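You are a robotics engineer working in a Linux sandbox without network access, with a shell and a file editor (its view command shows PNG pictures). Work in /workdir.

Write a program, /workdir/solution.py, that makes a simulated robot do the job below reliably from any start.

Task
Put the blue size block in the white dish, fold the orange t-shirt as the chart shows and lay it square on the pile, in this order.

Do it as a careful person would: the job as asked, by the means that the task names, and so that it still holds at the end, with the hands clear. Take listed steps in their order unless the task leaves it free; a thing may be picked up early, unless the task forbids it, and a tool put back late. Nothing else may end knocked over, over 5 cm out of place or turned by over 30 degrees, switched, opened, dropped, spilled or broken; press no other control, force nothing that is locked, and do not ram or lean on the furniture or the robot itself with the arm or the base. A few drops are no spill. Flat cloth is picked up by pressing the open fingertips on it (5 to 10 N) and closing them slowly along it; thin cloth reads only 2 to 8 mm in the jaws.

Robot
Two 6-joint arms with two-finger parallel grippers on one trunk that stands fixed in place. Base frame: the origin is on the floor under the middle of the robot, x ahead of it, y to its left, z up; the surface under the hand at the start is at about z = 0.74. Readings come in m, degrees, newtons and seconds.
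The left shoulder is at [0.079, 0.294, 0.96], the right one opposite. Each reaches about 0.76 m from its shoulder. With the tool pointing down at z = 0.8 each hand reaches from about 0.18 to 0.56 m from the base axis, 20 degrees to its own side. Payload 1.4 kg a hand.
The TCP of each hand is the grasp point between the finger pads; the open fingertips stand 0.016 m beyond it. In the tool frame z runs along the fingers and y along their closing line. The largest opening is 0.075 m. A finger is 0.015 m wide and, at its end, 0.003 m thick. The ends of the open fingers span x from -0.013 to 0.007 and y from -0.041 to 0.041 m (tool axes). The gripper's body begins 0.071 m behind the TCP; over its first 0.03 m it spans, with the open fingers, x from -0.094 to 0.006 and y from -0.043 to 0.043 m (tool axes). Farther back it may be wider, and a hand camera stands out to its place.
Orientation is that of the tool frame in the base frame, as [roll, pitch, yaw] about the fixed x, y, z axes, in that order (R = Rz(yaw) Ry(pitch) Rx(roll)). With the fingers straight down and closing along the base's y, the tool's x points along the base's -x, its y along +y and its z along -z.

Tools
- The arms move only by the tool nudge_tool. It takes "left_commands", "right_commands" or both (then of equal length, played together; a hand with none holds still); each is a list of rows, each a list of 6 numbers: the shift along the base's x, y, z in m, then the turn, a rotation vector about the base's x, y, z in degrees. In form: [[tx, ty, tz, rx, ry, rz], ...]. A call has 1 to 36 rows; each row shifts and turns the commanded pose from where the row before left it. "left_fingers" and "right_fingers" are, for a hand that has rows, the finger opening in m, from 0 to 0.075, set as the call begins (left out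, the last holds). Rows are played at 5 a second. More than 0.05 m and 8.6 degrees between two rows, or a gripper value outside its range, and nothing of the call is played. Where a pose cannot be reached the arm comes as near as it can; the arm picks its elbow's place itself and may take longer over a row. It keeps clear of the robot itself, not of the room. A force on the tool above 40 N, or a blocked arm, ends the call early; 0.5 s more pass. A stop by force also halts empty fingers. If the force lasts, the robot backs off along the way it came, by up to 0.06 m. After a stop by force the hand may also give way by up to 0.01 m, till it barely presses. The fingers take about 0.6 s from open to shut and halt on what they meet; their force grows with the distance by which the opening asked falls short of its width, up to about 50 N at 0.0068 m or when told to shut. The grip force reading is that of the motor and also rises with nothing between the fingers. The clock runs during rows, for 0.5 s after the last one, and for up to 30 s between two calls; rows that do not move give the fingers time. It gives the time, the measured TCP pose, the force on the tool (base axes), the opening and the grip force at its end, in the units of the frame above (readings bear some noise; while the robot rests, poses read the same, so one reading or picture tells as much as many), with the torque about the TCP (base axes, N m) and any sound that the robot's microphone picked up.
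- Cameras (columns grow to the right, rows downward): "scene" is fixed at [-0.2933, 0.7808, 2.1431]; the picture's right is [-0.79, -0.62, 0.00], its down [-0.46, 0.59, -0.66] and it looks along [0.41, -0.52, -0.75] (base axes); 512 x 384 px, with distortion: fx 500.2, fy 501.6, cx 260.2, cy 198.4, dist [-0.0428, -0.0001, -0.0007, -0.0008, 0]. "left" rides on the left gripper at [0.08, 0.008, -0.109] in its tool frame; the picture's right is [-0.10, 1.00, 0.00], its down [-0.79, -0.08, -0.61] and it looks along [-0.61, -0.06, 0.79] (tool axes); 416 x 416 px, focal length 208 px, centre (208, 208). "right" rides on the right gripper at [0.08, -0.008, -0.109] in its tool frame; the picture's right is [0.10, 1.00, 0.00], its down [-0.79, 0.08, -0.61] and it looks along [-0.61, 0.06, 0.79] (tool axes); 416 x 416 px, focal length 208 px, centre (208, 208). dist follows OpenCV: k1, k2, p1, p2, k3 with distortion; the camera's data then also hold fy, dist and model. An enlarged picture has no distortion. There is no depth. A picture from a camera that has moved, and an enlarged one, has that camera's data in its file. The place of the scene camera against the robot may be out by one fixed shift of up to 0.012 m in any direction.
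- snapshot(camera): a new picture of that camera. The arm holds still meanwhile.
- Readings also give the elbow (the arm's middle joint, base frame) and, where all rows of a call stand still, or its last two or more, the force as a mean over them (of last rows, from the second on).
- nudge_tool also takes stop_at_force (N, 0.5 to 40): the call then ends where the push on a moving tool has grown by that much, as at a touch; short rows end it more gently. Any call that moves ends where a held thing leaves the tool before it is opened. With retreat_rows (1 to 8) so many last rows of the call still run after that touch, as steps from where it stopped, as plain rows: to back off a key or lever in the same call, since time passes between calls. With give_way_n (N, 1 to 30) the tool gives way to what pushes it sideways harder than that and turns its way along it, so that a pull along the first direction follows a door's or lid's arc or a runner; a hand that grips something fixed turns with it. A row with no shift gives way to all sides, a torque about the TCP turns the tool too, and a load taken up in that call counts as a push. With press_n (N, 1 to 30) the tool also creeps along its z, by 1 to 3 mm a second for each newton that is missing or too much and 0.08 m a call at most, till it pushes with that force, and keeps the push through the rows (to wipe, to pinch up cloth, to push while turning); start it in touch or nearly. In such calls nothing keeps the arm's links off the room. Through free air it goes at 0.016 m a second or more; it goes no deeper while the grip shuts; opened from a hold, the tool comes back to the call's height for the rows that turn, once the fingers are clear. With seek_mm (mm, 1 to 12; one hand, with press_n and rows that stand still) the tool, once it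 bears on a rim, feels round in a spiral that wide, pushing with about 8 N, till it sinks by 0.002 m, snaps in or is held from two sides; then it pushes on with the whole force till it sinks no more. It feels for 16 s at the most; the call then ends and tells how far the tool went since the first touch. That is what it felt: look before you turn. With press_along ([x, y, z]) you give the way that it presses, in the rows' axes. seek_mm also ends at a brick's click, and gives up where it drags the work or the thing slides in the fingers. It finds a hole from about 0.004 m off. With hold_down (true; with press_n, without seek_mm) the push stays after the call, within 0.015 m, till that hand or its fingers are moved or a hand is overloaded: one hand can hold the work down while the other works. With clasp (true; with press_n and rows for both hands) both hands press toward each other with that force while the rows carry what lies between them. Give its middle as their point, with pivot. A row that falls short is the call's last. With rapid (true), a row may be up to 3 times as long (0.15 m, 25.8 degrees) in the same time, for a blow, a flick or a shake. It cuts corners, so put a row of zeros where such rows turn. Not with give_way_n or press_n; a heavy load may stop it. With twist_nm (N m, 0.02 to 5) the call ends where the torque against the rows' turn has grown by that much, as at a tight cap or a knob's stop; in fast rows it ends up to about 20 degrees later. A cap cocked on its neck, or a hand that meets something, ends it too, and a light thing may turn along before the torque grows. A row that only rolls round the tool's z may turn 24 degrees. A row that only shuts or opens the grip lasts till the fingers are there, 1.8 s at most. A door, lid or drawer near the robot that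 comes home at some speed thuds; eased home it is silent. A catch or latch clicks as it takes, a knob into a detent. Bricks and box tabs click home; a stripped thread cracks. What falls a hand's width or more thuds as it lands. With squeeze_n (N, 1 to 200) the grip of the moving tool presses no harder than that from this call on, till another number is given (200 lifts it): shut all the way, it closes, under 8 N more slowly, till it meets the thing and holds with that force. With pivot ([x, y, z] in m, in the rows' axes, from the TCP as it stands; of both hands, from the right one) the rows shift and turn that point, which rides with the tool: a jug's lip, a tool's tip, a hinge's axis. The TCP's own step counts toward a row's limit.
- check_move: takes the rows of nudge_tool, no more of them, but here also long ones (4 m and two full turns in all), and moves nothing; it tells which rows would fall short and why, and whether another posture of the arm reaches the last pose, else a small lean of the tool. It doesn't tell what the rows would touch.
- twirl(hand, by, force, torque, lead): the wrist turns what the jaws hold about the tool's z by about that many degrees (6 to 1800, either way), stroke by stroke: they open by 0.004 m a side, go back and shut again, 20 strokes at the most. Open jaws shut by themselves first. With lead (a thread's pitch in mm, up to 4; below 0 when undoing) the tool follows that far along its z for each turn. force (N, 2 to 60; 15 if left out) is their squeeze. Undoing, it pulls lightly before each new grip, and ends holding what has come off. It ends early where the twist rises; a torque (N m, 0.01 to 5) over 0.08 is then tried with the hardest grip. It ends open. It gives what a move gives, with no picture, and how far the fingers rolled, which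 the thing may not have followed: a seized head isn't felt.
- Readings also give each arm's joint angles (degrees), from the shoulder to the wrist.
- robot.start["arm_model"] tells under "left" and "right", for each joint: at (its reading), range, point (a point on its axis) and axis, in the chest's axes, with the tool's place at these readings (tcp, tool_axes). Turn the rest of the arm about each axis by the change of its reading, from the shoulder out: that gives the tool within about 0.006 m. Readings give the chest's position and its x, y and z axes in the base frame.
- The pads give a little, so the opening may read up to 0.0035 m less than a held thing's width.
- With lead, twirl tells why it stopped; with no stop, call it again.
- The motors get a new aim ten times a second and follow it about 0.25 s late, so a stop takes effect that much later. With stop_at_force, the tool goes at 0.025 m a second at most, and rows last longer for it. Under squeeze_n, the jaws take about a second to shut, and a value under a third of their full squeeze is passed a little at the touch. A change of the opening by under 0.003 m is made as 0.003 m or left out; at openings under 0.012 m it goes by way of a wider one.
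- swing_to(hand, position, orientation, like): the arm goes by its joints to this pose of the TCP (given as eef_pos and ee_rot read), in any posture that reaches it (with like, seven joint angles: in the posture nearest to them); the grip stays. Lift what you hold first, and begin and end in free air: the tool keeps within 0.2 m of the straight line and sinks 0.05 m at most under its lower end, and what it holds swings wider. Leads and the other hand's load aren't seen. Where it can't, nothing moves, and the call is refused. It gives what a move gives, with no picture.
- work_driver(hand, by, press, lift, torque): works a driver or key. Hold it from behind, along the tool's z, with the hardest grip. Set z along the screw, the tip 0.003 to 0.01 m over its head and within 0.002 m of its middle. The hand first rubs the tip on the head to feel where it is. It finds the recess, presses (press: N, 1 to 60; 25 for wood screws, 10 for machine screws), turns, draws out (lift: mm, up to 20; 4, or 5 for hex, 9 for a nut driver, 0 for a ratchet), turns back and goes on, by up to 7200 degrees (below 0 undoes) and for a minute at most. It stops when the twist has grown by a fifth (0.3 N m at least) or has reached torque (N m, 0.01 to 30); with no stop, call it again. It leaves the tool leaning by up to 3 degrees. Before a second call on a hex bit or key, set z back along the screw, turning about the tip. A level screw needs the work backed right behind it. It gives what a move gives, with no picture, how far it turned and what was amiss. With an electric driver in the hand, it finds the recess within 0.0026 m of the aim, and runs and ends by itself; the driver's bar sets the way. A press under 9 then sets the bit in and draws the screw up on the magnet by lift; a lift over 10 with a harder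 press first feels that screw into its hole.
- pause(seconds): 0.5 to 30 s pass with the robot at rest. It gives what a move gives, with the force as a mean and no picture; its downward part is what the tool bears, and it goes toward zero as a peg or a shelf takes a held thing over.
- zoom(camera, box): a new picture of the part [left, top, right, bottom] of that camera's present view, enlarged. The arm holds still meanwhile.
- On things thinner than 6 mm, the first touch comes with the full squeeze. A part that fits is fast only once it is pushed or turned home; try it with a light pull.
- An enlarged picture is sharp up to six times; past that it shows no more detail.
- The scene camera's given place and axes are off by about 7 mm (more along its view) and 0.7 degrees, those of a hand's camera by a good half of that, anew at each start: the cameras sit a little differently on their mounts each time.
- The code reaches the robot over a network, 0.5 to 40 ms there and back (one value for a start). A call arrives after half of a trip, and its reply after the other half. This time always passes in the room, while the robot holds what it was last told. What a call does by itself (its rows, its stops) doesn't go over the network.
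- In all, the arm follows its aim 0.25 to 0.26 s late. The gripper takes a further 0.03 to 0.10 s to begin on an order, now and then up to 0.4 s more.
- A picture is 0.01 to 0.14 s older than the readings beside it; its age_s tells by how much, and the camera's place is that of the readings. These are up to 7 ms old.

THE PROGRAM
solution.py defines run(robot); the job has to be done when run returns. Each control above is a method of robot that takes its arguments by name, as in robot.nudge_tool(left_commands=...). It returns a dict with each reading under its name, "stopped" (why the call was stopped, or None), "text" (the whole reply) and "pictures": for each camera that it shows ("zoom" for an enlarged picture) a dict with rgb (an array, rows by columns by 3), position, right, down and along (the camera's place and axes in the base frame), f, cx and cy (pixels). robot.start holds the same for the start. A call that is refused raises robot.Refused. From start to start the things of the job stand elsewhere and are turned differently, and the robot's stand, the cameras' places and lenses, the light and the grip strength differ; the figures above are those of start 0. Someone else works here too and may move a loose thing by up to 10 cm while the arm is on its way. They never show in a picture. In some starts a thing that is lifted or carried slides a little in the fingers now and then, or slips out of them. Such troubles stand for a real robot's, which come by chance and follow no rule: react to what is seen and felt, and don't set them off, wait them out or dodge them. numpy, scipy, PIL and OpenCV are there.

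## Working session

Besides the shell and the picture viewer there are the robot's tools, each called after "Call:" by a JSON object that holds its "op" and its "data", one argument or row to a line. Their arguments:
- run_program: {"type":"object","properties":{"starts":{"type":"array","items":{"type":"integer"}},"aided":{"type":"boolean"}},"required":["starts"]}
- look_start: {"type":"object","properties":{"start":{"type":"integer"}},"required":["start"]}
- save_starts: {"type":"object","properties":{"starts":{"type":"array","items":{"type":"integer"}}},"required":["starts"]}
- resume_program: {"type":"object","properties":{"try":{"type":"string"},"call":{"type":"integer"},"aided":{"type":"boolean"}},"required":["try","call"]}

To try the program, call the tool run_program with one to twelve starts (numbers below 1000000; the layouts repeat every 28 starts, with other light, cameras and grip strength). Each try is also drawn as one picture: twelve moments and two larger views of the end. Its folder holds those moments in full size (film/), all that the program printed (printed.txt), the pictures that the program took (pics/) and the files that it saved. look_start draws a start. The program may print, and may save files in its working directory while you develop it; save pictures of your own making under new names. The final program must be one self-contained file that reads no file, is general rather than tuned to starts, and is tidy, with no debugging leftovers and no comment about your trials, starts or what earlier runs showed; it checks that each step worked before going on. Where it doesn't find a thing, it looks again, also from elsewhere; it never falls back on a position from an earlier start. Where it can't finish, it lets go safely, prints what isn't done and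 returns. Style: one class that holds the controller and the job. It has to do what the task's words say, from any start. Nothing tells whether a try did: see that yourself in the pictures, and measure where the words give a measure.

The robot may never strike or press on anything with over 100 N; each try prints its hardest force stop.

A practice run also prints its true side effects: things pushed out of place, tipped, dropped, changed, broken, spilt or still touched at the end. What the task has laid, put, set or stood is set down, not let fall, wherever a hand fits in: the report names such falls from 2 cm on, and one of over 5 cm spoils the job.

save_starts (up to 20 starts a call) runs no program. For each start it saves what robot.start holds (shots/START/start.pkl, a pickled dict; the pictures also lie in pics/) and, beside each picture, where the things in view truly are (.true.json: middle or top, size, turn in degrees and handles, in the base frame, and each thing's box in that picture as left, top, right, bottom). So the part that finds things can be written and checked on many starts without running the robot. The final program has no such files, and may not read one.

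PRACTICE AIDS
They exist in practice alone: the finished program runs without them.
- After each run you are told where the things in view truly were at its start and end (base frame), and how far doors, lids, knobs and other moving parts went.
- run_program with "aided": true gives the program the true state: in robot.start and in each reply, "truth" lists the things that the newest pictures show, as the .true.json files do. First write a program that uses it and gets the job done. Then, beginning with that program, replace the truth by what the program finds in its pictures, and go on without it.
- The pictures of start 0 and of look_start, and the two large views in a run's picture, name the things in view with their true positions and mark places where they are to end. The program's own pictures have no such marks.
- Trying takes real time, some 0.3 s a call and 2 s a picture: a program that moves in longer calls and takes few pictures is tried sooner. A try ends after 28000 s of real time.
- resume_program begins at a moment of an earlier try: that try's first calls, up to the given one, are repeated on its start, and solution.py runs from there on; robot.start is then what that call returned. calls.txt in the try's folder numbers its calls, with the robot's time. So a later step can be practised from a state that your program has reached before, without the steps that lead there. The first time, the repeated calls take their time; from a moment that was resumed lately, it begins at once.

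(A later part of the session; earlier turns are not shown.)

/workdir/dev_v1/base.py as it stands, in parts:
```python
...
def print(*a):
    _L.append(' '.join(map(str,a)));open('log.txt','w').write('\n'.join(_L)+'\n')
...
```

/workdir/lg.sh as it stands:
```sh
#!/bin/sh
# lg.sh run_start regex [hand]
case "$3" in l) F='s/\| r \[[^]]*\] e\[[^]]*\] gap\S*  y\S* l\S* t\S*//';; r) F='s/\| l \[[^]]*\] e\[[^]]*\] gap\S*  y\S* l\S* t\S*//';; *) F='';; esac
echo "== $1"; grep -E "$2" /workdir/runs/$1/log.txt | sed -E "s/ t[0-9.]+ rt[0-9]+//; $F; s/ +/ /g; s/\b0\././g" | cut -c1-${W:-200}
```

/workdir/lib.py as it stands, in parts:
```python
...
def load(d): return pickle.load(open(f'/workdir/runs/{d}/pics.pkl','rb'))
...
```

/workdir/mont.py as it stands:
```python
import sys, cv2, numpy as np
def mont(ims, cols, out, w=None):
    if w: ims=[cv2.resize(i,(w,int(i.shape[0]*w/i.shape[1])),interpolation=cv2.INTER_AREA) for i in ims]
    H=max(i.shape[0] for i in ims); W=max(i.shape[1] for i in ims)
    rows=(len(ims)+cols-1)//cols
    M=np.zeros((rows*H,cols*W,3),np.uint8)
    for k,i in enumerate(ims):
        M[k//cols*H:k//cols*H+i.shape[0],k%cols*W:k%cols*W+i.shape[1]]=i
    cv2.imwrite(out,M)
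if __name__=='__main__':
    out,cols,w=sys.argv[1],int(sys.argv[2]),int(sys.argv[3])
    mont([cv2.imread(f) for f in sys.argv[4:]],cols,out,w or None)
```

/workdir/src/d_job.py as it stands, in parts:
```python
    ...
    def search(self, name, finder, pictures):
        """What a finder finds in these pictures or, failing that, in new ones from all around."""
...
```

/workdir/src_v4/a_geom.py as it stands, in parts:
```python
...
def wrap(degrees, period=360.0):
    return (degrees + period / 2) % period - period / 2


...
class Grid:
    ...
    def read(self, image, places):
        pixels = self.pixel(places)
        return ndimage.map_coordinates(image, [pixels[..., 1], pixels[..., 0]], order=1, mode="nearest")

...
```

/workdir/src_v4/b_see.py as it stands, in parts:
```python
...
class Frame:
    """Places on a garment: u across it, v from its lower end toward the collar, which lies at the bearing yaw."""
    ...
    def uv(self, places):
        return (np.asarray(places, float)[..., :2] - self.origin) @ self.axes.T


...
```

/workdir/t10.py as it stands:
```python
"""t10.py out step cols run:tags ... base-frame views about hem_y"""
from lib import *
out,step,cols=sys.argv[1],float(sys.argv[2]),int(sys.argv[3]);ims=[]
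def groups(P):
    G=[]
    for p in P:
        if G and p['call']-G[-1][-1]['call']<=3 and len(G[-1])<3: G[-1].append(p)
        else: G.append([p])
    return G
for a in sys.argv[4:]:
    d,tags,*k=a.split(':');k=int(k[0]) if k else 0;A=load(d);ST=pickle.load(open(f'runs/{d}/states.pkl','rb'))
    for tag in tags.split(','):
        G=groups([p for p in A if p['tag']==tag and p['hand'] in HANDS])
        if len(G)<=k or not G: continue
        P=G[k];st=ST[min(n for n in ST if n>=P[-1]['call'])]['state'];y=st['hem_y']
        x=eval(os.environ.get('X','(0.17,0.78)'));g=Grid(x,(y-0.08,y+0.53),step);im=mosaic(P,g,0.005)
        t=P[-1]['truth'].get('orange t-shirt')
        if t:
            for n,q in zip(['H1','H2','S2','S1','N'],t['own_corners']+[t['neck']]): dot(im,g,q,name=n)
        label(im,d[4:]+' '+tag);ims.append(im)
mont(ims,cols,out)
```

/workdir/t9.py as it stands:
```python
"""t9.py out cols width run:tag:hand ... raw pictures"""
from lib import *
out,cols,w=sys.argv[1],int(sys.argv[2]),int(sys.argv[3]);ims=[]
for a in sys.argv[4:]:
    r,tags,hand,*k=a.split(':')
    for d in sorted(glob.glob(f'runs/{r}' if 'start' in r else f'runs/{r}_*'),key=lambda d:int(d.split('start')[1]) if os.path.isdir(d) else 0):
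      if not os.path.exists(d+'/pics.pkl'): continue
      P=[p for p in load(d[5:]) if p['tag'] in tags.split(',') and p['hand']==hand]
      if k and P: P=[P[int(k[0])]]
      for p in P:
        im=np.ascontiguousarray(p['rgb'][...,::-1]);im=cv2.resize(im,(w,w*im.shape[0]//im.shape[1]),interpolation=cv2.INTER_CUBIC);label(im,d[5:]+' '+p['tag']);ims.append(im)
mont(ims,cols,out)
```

View /workdir/v/a.png

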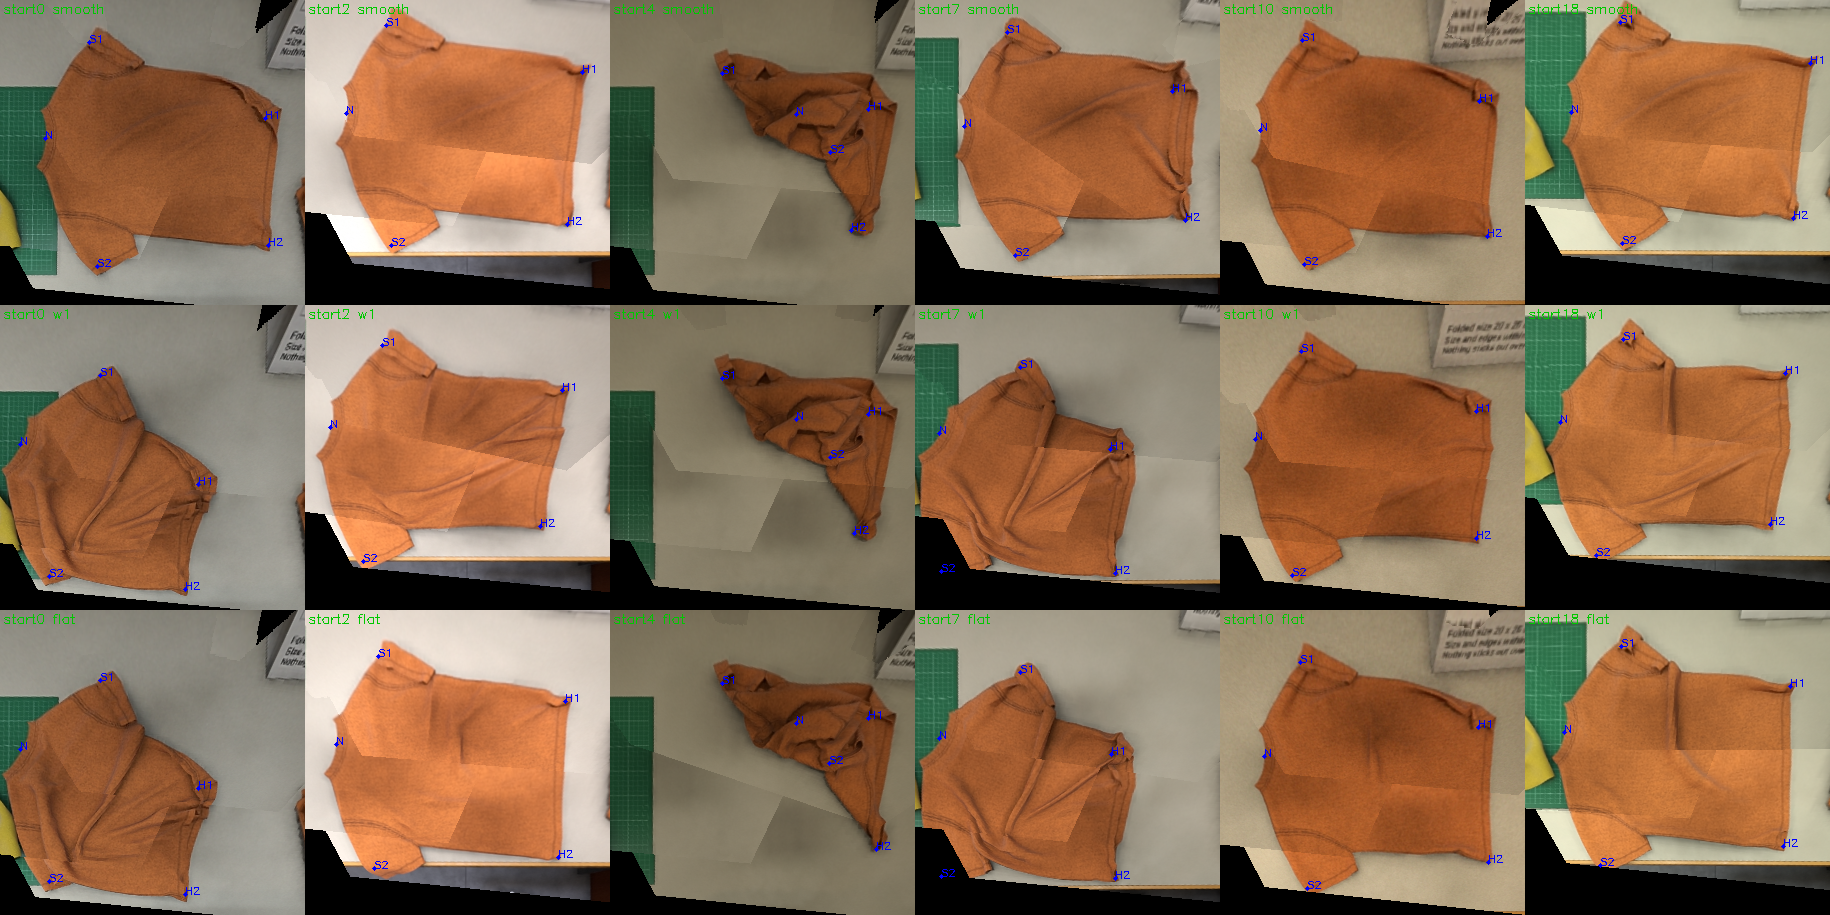

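View /workdir/v/b.png

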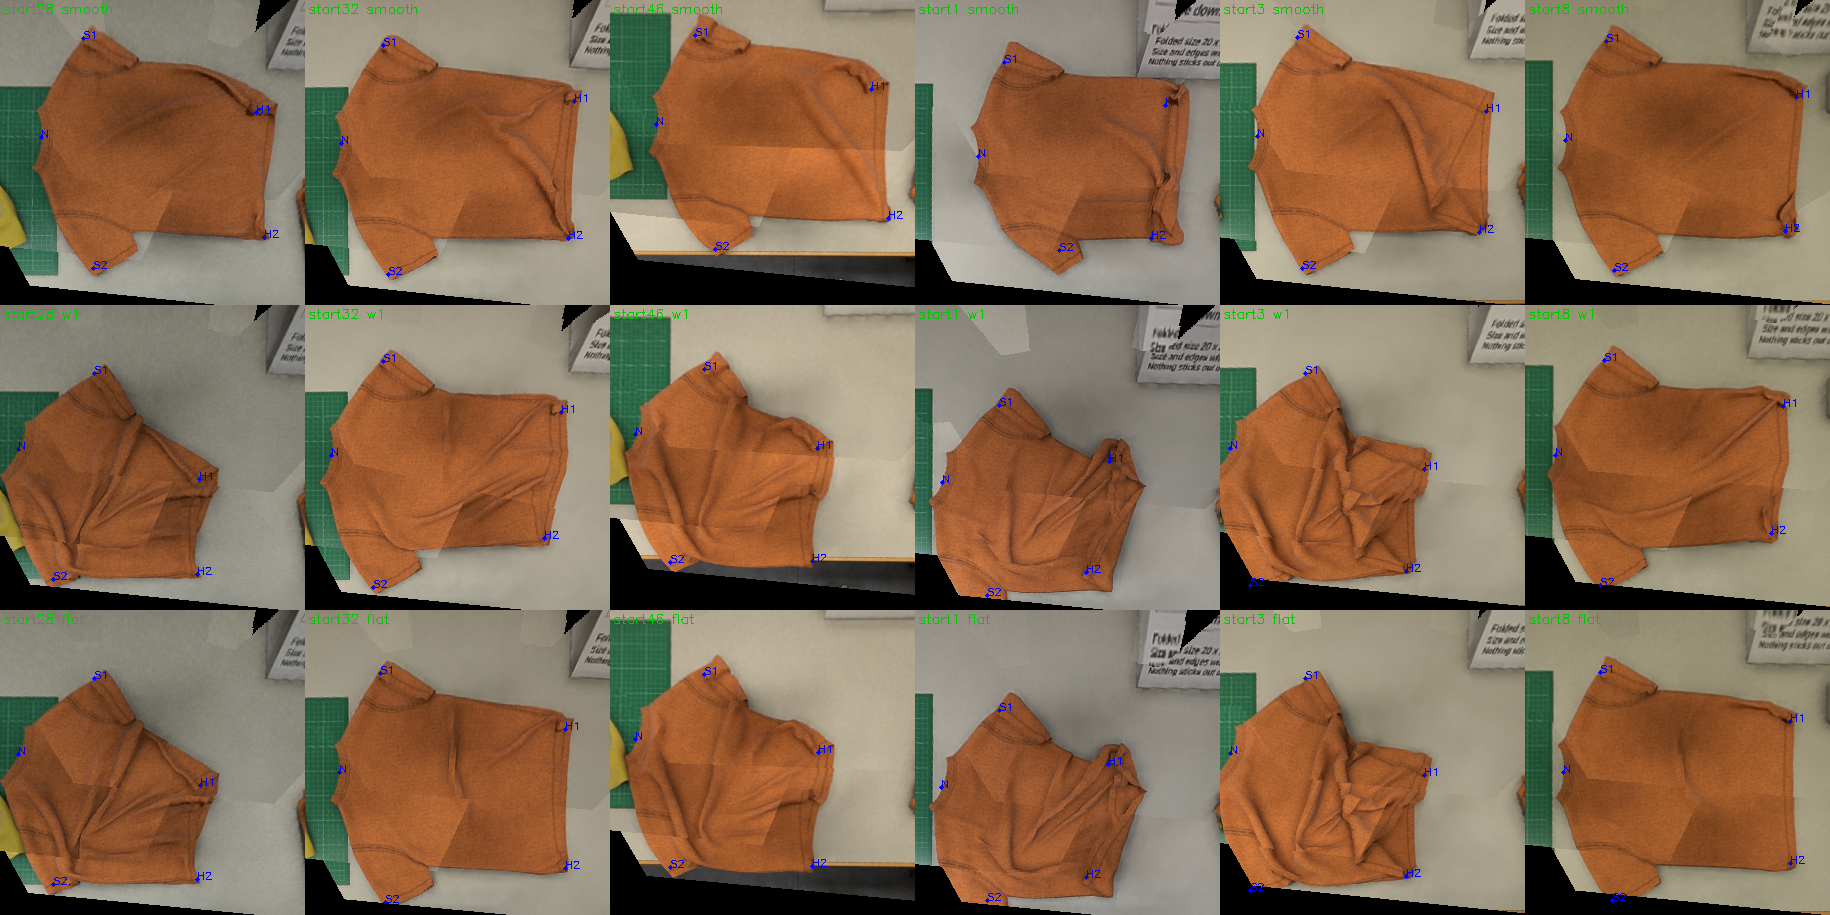

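```bash
cd /workdir && X="(0.25,0.72)" python3 t10.py v/a.png 0.0018 5 030_start{2,10,18,32,8}:pre 030_start{2,10,18,32,8}:one 030_start{2,10,18,32,8}:strip 030_start{2,10,18,32,8}:packet; for s in 4 2 10 18 32 8 1 46; do W=170 ./lg.sh 030_start$s "PINCH|STOP|COLLAR" | sed 's/PINCH //' | tr '\n' ';' | sed 's/\[[^]]*\] \([lr]\) /\1 /g; s/ y-*[0-9]* l-*[0-9]* t-*[0-9]* F[0-9]*//g'; echo; done; python3 m1.py 030 2 10 18 32 8
```

```text
== 030_start4;shake l 2.8;shake r 3.2;H1 l 3.5;flat l 3.8 r 2.8;one l 3.2 r 2.8;strip l 2.1;strip l 1.8;strip l 3.5;strip r 2.4;strip r 3.2;COLLAR [.258 .244] truth .065;packet l 2.8;packet l 3.2;packet l 3.2;packet r 8.4;
== 030_start2;shake l 3.2;shake r 3.2;H1 l 2.9;flat l 2.9 r 3.8;one l 3.5 r 2.3;strip l 4.3;strip r 5.8;COLLAR [.255 .257] truth .25;packet l 6.4;packet r 8.1;
== 030_start10;shake l 4.5;shake r 3.6;H1 l 3.0;flat l 2.9 r 3.2;one l 2.9 r 2.5;strip l 6.1;strip r 4.0;COLLAR [.275 .263] truth .263;packet l 6.7;packet r 6.7;STOP packet out of reach;
== 030_start18;shake l 2.9;shake r 2.9;H1 l 2.9;flat l 2.9 r 3.5;one l 3.5 r .0;one l 4.5 r 1.6;strip l 4.5;strip r 4.5;COLLAR [.239 .248] truth .237;packet l 7.0;packet r 6.1;
== 030_start32;shake l 2.7;shake r 2.7;H1 l 2.7;flat l 2.7 r 4.3;one l 5.1 r 2.0;strip l 3.5;strip r 5.1;COLLAR [.261 .265] truth .263;packet l 6.2;packet r 9.0;
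== 030_start8;shake l 3.7;shake r 3.7;H1 l 2.5;flat l 2.8 r 2.8;one l 3.4 r 2.2;strip l 3.7;strip r 4.7;COLLAR [.252 .263] truth .255;packet l 6.8;packet r 6.5;
== 030_start1;shake l 3.2;shake r 5.1;H1 l 3.6;H1 l 2.5;flat l 5.5 r 4.0;one l 2.9 r 3.0;strip l 3.8;strip r 4.0;COLLAR [.197 .197] truth .149;packet l 4.2;packet r 10.8;
== 030_start46;shake l 2.9;shake r 2.9;H1 l 2.9;flat l 7.2 r 2.9;one l 3.6 r 3.2;strip l 6.1;strip r 1.3;strip r 1.6;strip r .7;strip r 8.3;COLLAR [.158 .158] truth .115;
== 2 near tips [-166, -5, -198, 339] lands [-22, 9, -46, 331] far tips [166, -6, 232, 387] lands [49, 19, 46, 380]
   one [-85, -90, -96, -102, -98, -93, -88]  N [15, 467] v [-8, 484]
   strip [-79, -86, -92, -96, -92, -89, -84] [99, 104, 108, 108, 106, 102, 100] N [17, 466] v [-10, 480]
== 10 near tips [-182, -3, -254, 352] lands [-13, 11, 10, 344] far tips [164, 1, 230, 395] lands [51, 26, 48, 388]
   one [-83, -89, -99, -108, -110, -113, -108]  N [-2, 464] v [-5, 475]
   strip [-73, -79, -89, -98, -102, -105, -100] [79, 90, 95, 101, 102, 105, 103] N [-1, 456] v [-16, 469]
== 18 near tips [-172, 5, -208, 376] lands [-16, 19, -36, 368] far tips [165, -3, 233, 374] lands [50, 22, 45, 367]
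   one [-75, -79, -94, -106, -115, -118, -119]  N [11, 467] v [-5, 483]
   strip [-74, -77, -94, -104, -115, -116, -115] [97, 101, 102, 101, 100, 100, 96] N [13, 466] v [-12, 481]
== 32 near tips [-164, -4, -245, 358] lands [-24, 10, 1, 350] far tips [163, 3, 232, 387] lands [52, 28, 46, 380]
   one [-69, -67, -72, -72, -76, -81, -76]  N [5, 468] v [-11, 477]
   strip [-57, -57, -64, -66, -70, -77, -72] [101, 110, 112, 110, 104, 101, 98] N [8, 465] v [-14, 477]
== 8 near tips [-165, -5, -233, 372] lands [-23, 9, -11, 364] far tips [166, -6, 235, 389] lands [49, 19, 43, 382]
   one [-91, -95, -100, -104, -103, -103, -98]  N [2, 468] v [-11, 478]
   strip [-79, -85, -90, -96, -99, -99, -94] [93, 99, 102, 104, 101, 97, 94] N [3, 463] v [-17, 475]
```

View /workdir/v/a.png

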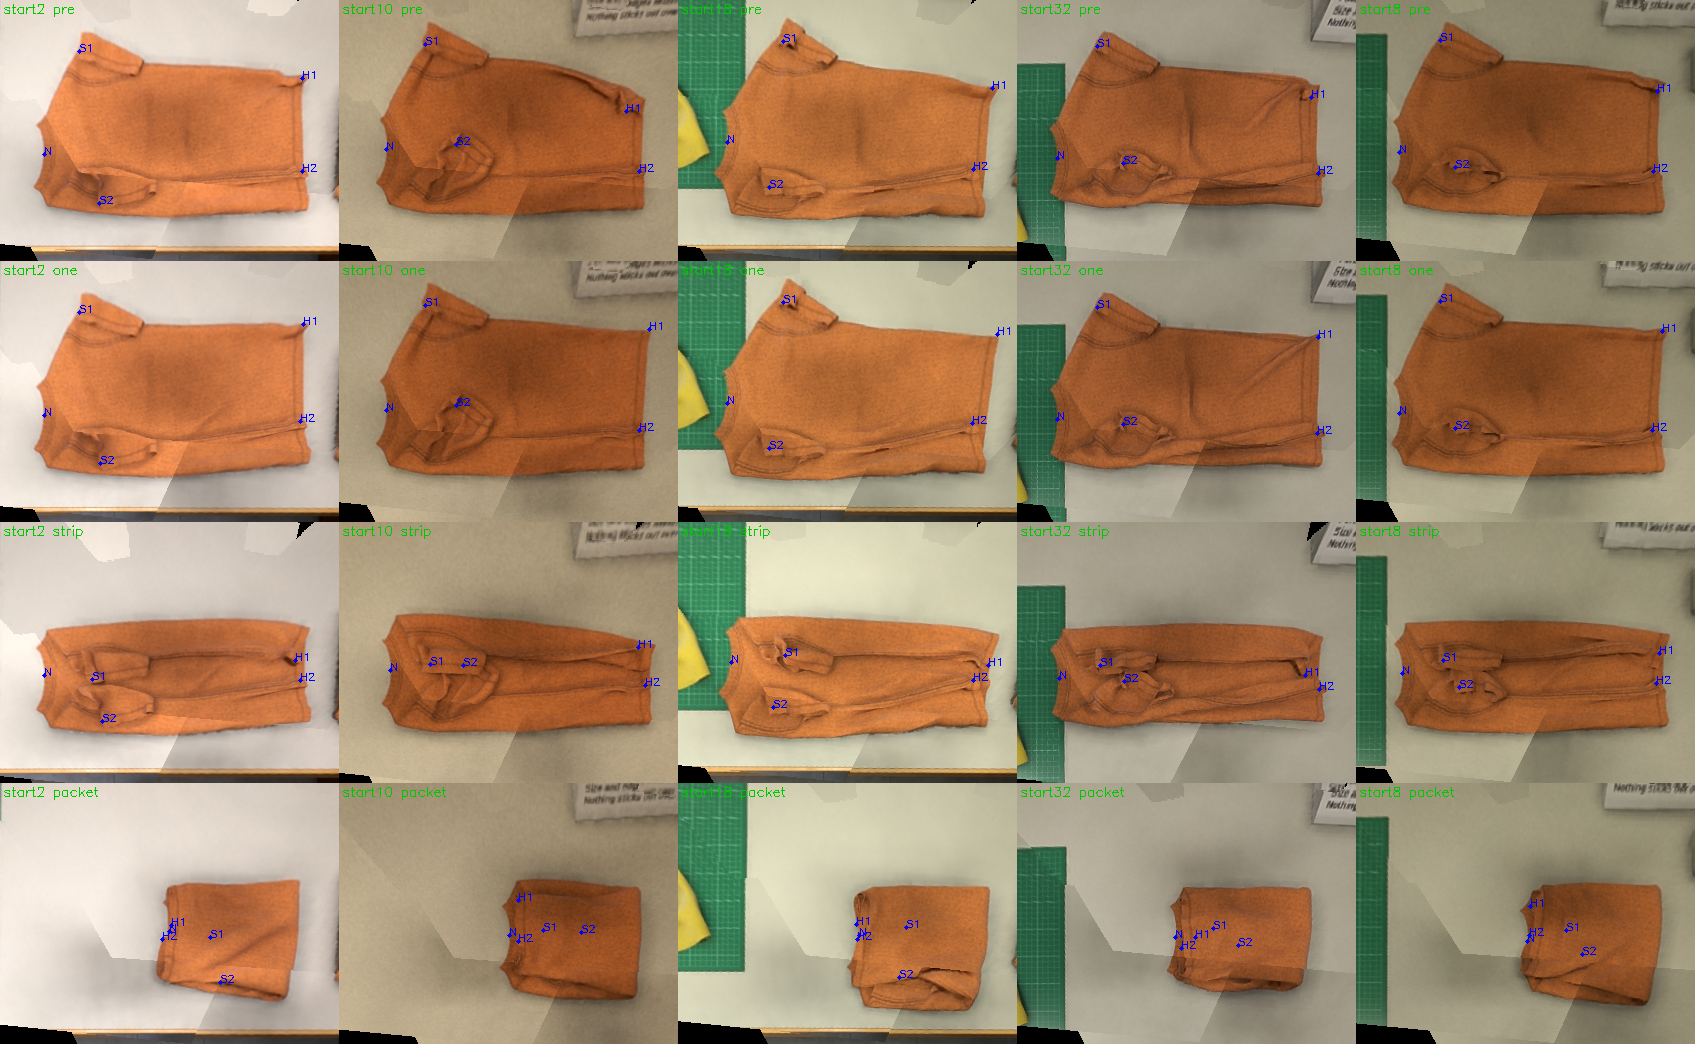

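```bash
cd /workdir; python3 t3.py v/a.png 0.001 5 030_start{2,10,18,32,8}:done:0.06; python3 t9.py v/b.png 5 340 030_start{2,10,18,32,8}:end:zoom  030_start4:S1,laid,H1:left 030_start4:tip:right; python3 - <<'EOF'
import cv2,numpy as np
a,b=cv2.imread('/workdir/v/a.png'),cv2.imread('/workdir/v/b.png');w=max(a.shape[1],b.shape[1])
cv2.imwrite('/workdir/v/a.png',np.vstack([np.pad(x,((0,0),(0,w-x.shape[1]),(0,0))) for x in(a,b)]))
EOF
W=200 ./lg.sh 030_start4 "truth" | head -3
```

```text
== 030_start4
 laid truth [[.342, .377, .746], [.329, .07, .742], [.227, .35, .745], [.681, .45, .767], [.474, .489, .744]] .58 .775
 smooth truth [[.563, .013, .765], [.321, .049, .758], [.476, .091, .782], [.635, .307, .771], [.552, .157, .75]] .35 .8
```

View /workdir/v/a.png

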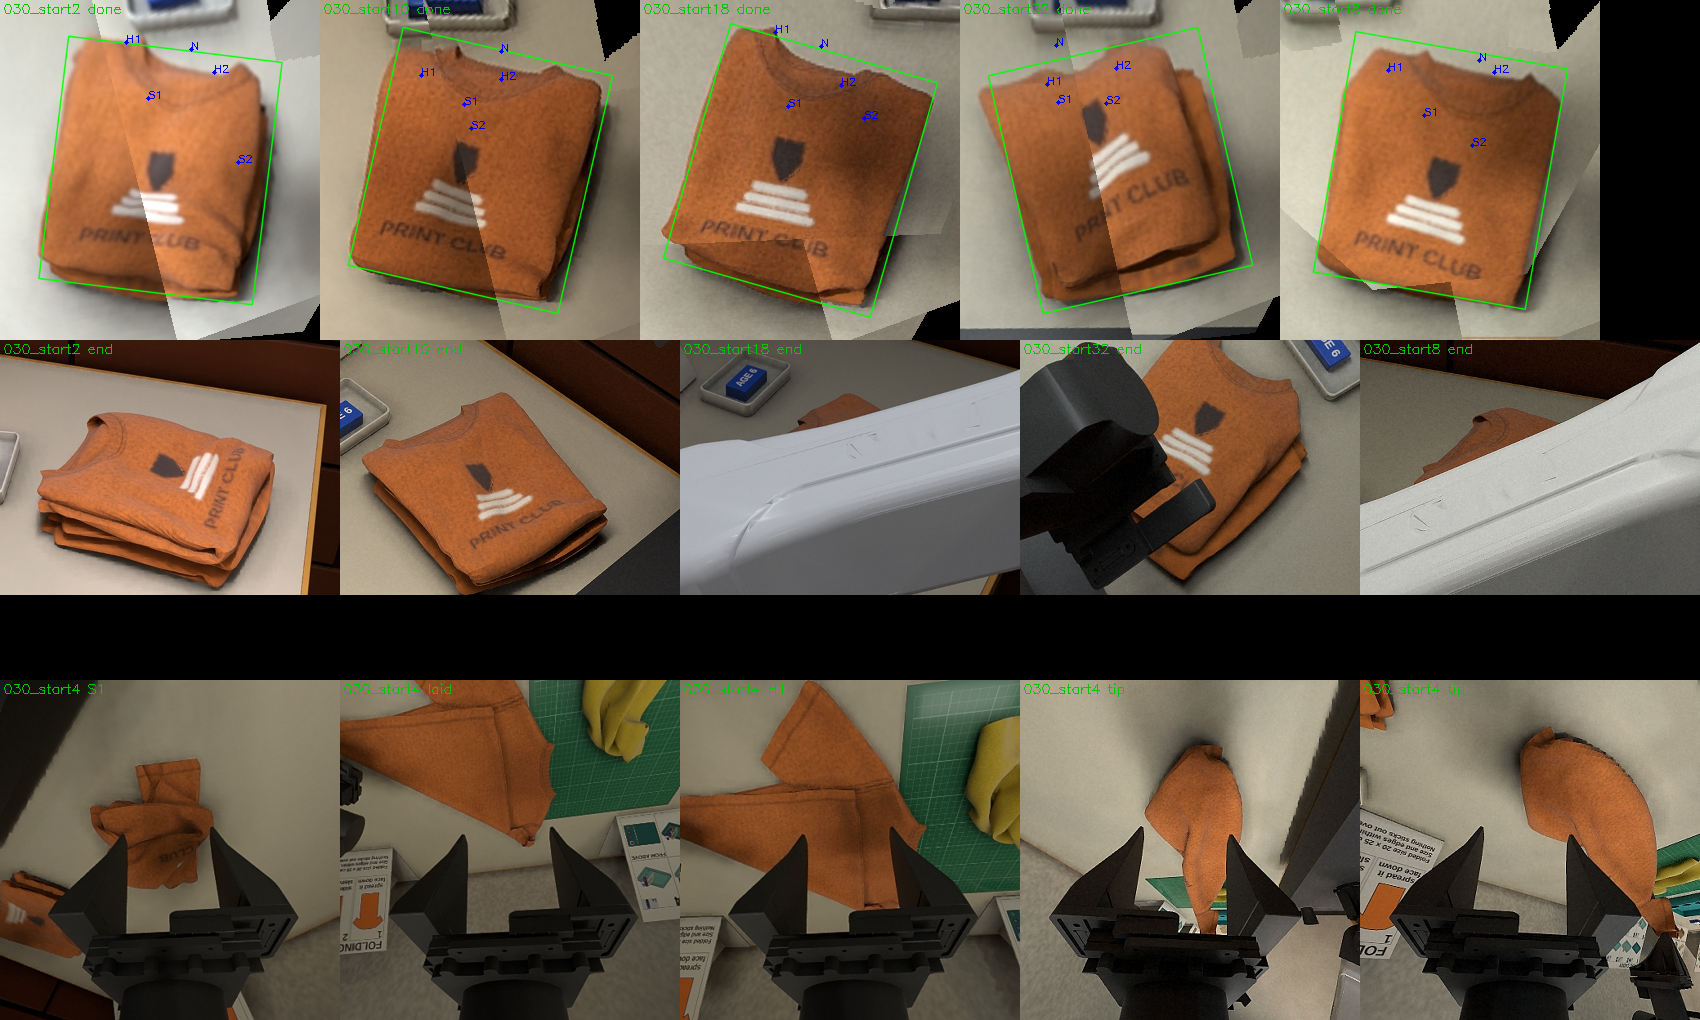

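```bash
cd /workdir && grep -h "PINCH shake" runs/030_start{8,2}/log.txt; for s in 0 2 3 4 7 10 18 28 32 46 1 8; do echo -n "$s: "; grep -h "PINCH H1" runs/030_start$s/log.txt | awk '{printf "%s(%s) ", $6,$NF}'; done; echo; W=230 ./lg.sh 030_start32 "^#.* (packet|lay) |END" | tail -7;  W=230 ./lg.sh 030_start10 "^#.* (packet|lay) |END" | tail -8 | cut -c1-180; python3 t9.py v/a.png 5 380 030_start{32,2,10,18,8}:lay:zoom
```

```text
PINCH shake [0.035 0.007] l 3.7 y-44 l-0 t0 F4
PINCH shake [0.048 0.007] r 3.7 y76 l1 t-0 F4
PINCH shake [0.035 0.007] l 3.2 y-40 l1 t0 F3
PINCH shake [0.048 0.007] r 3.2 y52 l1 t-1 F10
0: 2.9(F3) 2: 2.9(F4) 3: 1.9(F3) 4: 3.5(F4) 7: 3.7(F3) 3.1(F3) 10: 3.0(F3) 18: 2.9(F3) 28: 3.4(F3) 32: 2.7(F4) 46: 2.9(F3) 1: 3.6(F4) 2.5(F3) 8: 2.5(F4) 
#176 packet | l [.513 .019 .758] e[0 0 2] gap6.2 y6 l12 t-47 | r [.385 .038 .752] e[ 6 7 19] gap48.0 y-1 l14 t13 
#177 packet | l [.512 .018 .758] e[-1 -1 2] gap6.2 y6 l11 t-47 | r [.385 .038 .753] e[ 6 7 10] gap9.0 y-1 l15 t13 
END [.441 .004] 90.4 .254 [ .073 -.065]
#178 packet | l [.512 .004 1.022] e[-3 0 -9] gap6.2 y6 l18 t-33 | r [.382 .002 1.021] e[ 5 -1 -9] gap8.6 y-2 l12 t25 
#179 packet | l [ .482 -.147 1.033] e[ 0 -2 3] gap6.2 y67 l-13 t-37 | r [ .505 -.269 1.028] e[-5 9 -3] gap8.2 y81 l29 t-10 
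#180 packet | l [ .258 -.197 .811] e[ 7 -5 5] gap6.2 y55 l-2 t-2 | r [ .282 -.32 .807] e[4 7 1] gap8.2 y92 l26 t-0 
#183 packet | l [ .21 -.199 .888] e[-1 1 -8] gap20.3 y51 l-4 t0 | r [ .24 -.333 .893] e[ 0 2 -3] gap19.9 y91 l25 t-0 
#169 packet | l [.515 .005 .757] e[3 2 2] gap6.5 y-25 l37 t-39 | r [ .247 -.282 .987] e[-3 -2 2] gap74.8 y30 l-0 t0 
#172 packet | l [.514 .004 .757] e[1 2 1] gap6.5 y-26 l38 t-39 | r [.356 .019 .743] e[-1 1 11] gap47.9 y-2 l16 t9 
#173 packet | l [.514 .004 .757] e[1 2 1] gap6.5 y-26 l38 t-39 | r [.362 .025 .748] e[ 4 8 15] gap6.7 y-2 l16 t11 
END [ .429 -.011] 85.5 .25 [ .084 -.076]
#174 packet | l [ .51 -.016 1.023] e[-3 1 -7] gap6.5 y-20 l32 t-25 | r [ .352 -.01 1.025] e[-1 -4 -5] gap6.6 y-3 l17 t23 
#175 packet | l [ .554 -.184 1.032] e[-6 -1 1] gap6.1 y42 l14 t-56 | r [ .522 -.321 1.034] e[ 1 16 5] gap6.5 y59 l28 t-4 
#176 packet | l [ .335 -.133 .809] e[ 4 -8 4] gap6.1 y36 l-0 t-3 | r [ .292 -.278 .808] e[1 1 2] gap6.5 y65 l26 t0 
#180 packet | l [ .281 -.099 .893] e[-11 16 -2] gap20.1 y35 l-1 t-0 | r [ .247 -.271 .894] e[-6 -1 -2] gap20.4 y66 l25 t0 
```

View /workdir/v/a.png

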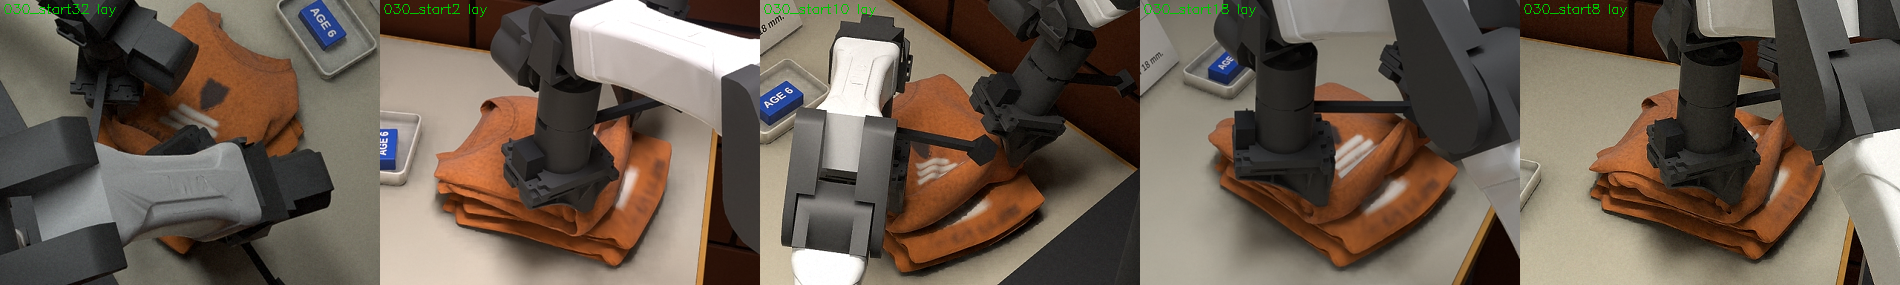

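```bash
cd /workdir && cat > m2.py <<'EOF'
"""m2.py runs...: final placement by truth"""
from lib import *
import re
mm=lambda a:(np.array(a)*1000).round().astype(int).tolist()
for d in sys.argv[1:]:
    ST=pickle.load(open(f'runs/{d}/states.pkl','rb'));T=ST[max(ST)]['truth'];t,p=T['orange t-shirt'],T['pile']
    F=Frame(p['centre'][:2],wrap(p['yaw']+90,180));L=open(f'runs/{d}/log.txt').read().split('\n')
    z=[]
    for i,l in enumerate(L):
        if l.startswith('PINCH packet'):
            h=l.split('] ')[1][0];m=re.search(r'\| '+h+r' \[\s*\S+\s+\S+\s+(\S+?)\s*\].*? t(-?\d+)',L[i-2]);z.append(f"{h}{float(m[1])*1000-740:.0f}/{l.split('] ')[1].split()[1]}")
    e=[l for l in L if l.startswith('END')][-1];ln=re.search(r'\] \S+ (\S+)',e)[1]
    print(d[2:],'mid',mm(F.uv(t['centre'])),'N',mm(F.uv(t['neck'])),'size',mm(t.get('size',0)),'yaw',round(wrap(t.get('yaw',0)-p['yaw'],90)),'top',mm(t['top_z']),'len',ln,*z)
if len(sys.argv)==2: print(t,p)
EOF
python3 m2.py 030_start10; python3 m2.py 029_start{2,3,5,6,7,9,10,18} 030_start{2,10,18,32,8}
```

```text
0_start10 mid [-13, -3] N [-6, 121] size 0 yaw 13 top 821 len 0.25 l5/6.7 r3/6.7
{'name': 'orange t-shirt', 'centre': [0.369, -0.212, 0.796], 'corners': [[0.244, -0.286, 0.802], [0.456, -0.349, 0.791], [0.507, -0.144, 0.783], [0.274, -0.105, 0.8]], 'top_z': 0.821, 'own_corners': [[0.464, -0.166, 0.796], [0.46, -0.246, 0.794], [0.411, -0.216, 0.791], [0.435, -0.209, 0.802]], 'lies_open': 0.28, 'neck': [0.488, -0.246, 0.777]} {'name': 'folded orange t-shirt', 'centre': [0.369, -0.225, 0.771], 'size': [0.215, 0.244, 0.021], 'yaw': -103.0, 'tilt': 0, 'foot_top_z': [0.761, 0.781]}
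9_start2 mid [8, -35] N [27, 101] size 0 yaw 7 top 816 len 0.249 l5/6.7 r6/9.0
9_start3 mid [10, -20] N [40, 103] size 0 yaw -15 top 819 len 0.244 l3/5.3 r8/7.4
9_start5 mid [9, -18] N [1, 104] size 0 yaw 4 top 823 len 0.244 l6/6.1 r7/8.2
9_start6 mid [6, -25] N [8, 122] size 0 yaw 2 top 819 len 0.263 l5/6.3 r6/7.5
9_start7 mid [-11, -23] N [-29, 117] size 0 yaw 0 top 823 len 0.259 l4/5.1 r6/7.5
9_start9 mid [0, -16] N [3, 131] size 0 yaw -2 top 819 len 0.263 l4/5.7 r6/6.9
9_start10 mid [7, -23] N [-19, 105] size 0 yaw 13 top 825 len 0.261 l5/5.0 r3/6.7
9_start18 mid [3, -17] N [-38, 129] size 0 yaw 16 top 830 len 0.25 l3/5.1 r10/8.3
0_start2 mid [-2, 1] N [16, 124] size 0 yaw 7 top 823 len 0.248 l8/6.4 r11/8.1
0_start10 mid [-13, -3] N [-6, 121] size 0 yaw 13 top 821 len 0.25 l5/6.7 r3/6.7
0_start18 mid [-4, 4] N [-14, 125] size 0 yaw 16 top 821 len 0.246 l5/7.0 r9/6.1
0_start32 mid [-9, 18] N [-34, 136] size 0 yaw -13 top 826 len 0.254 l8/6.2 r12/9.0
0_start8 mid [-2, -4] N [19, 115] size 0 yaw 10 top 816 len 0.25 l7/6.8 r6/6.5
```

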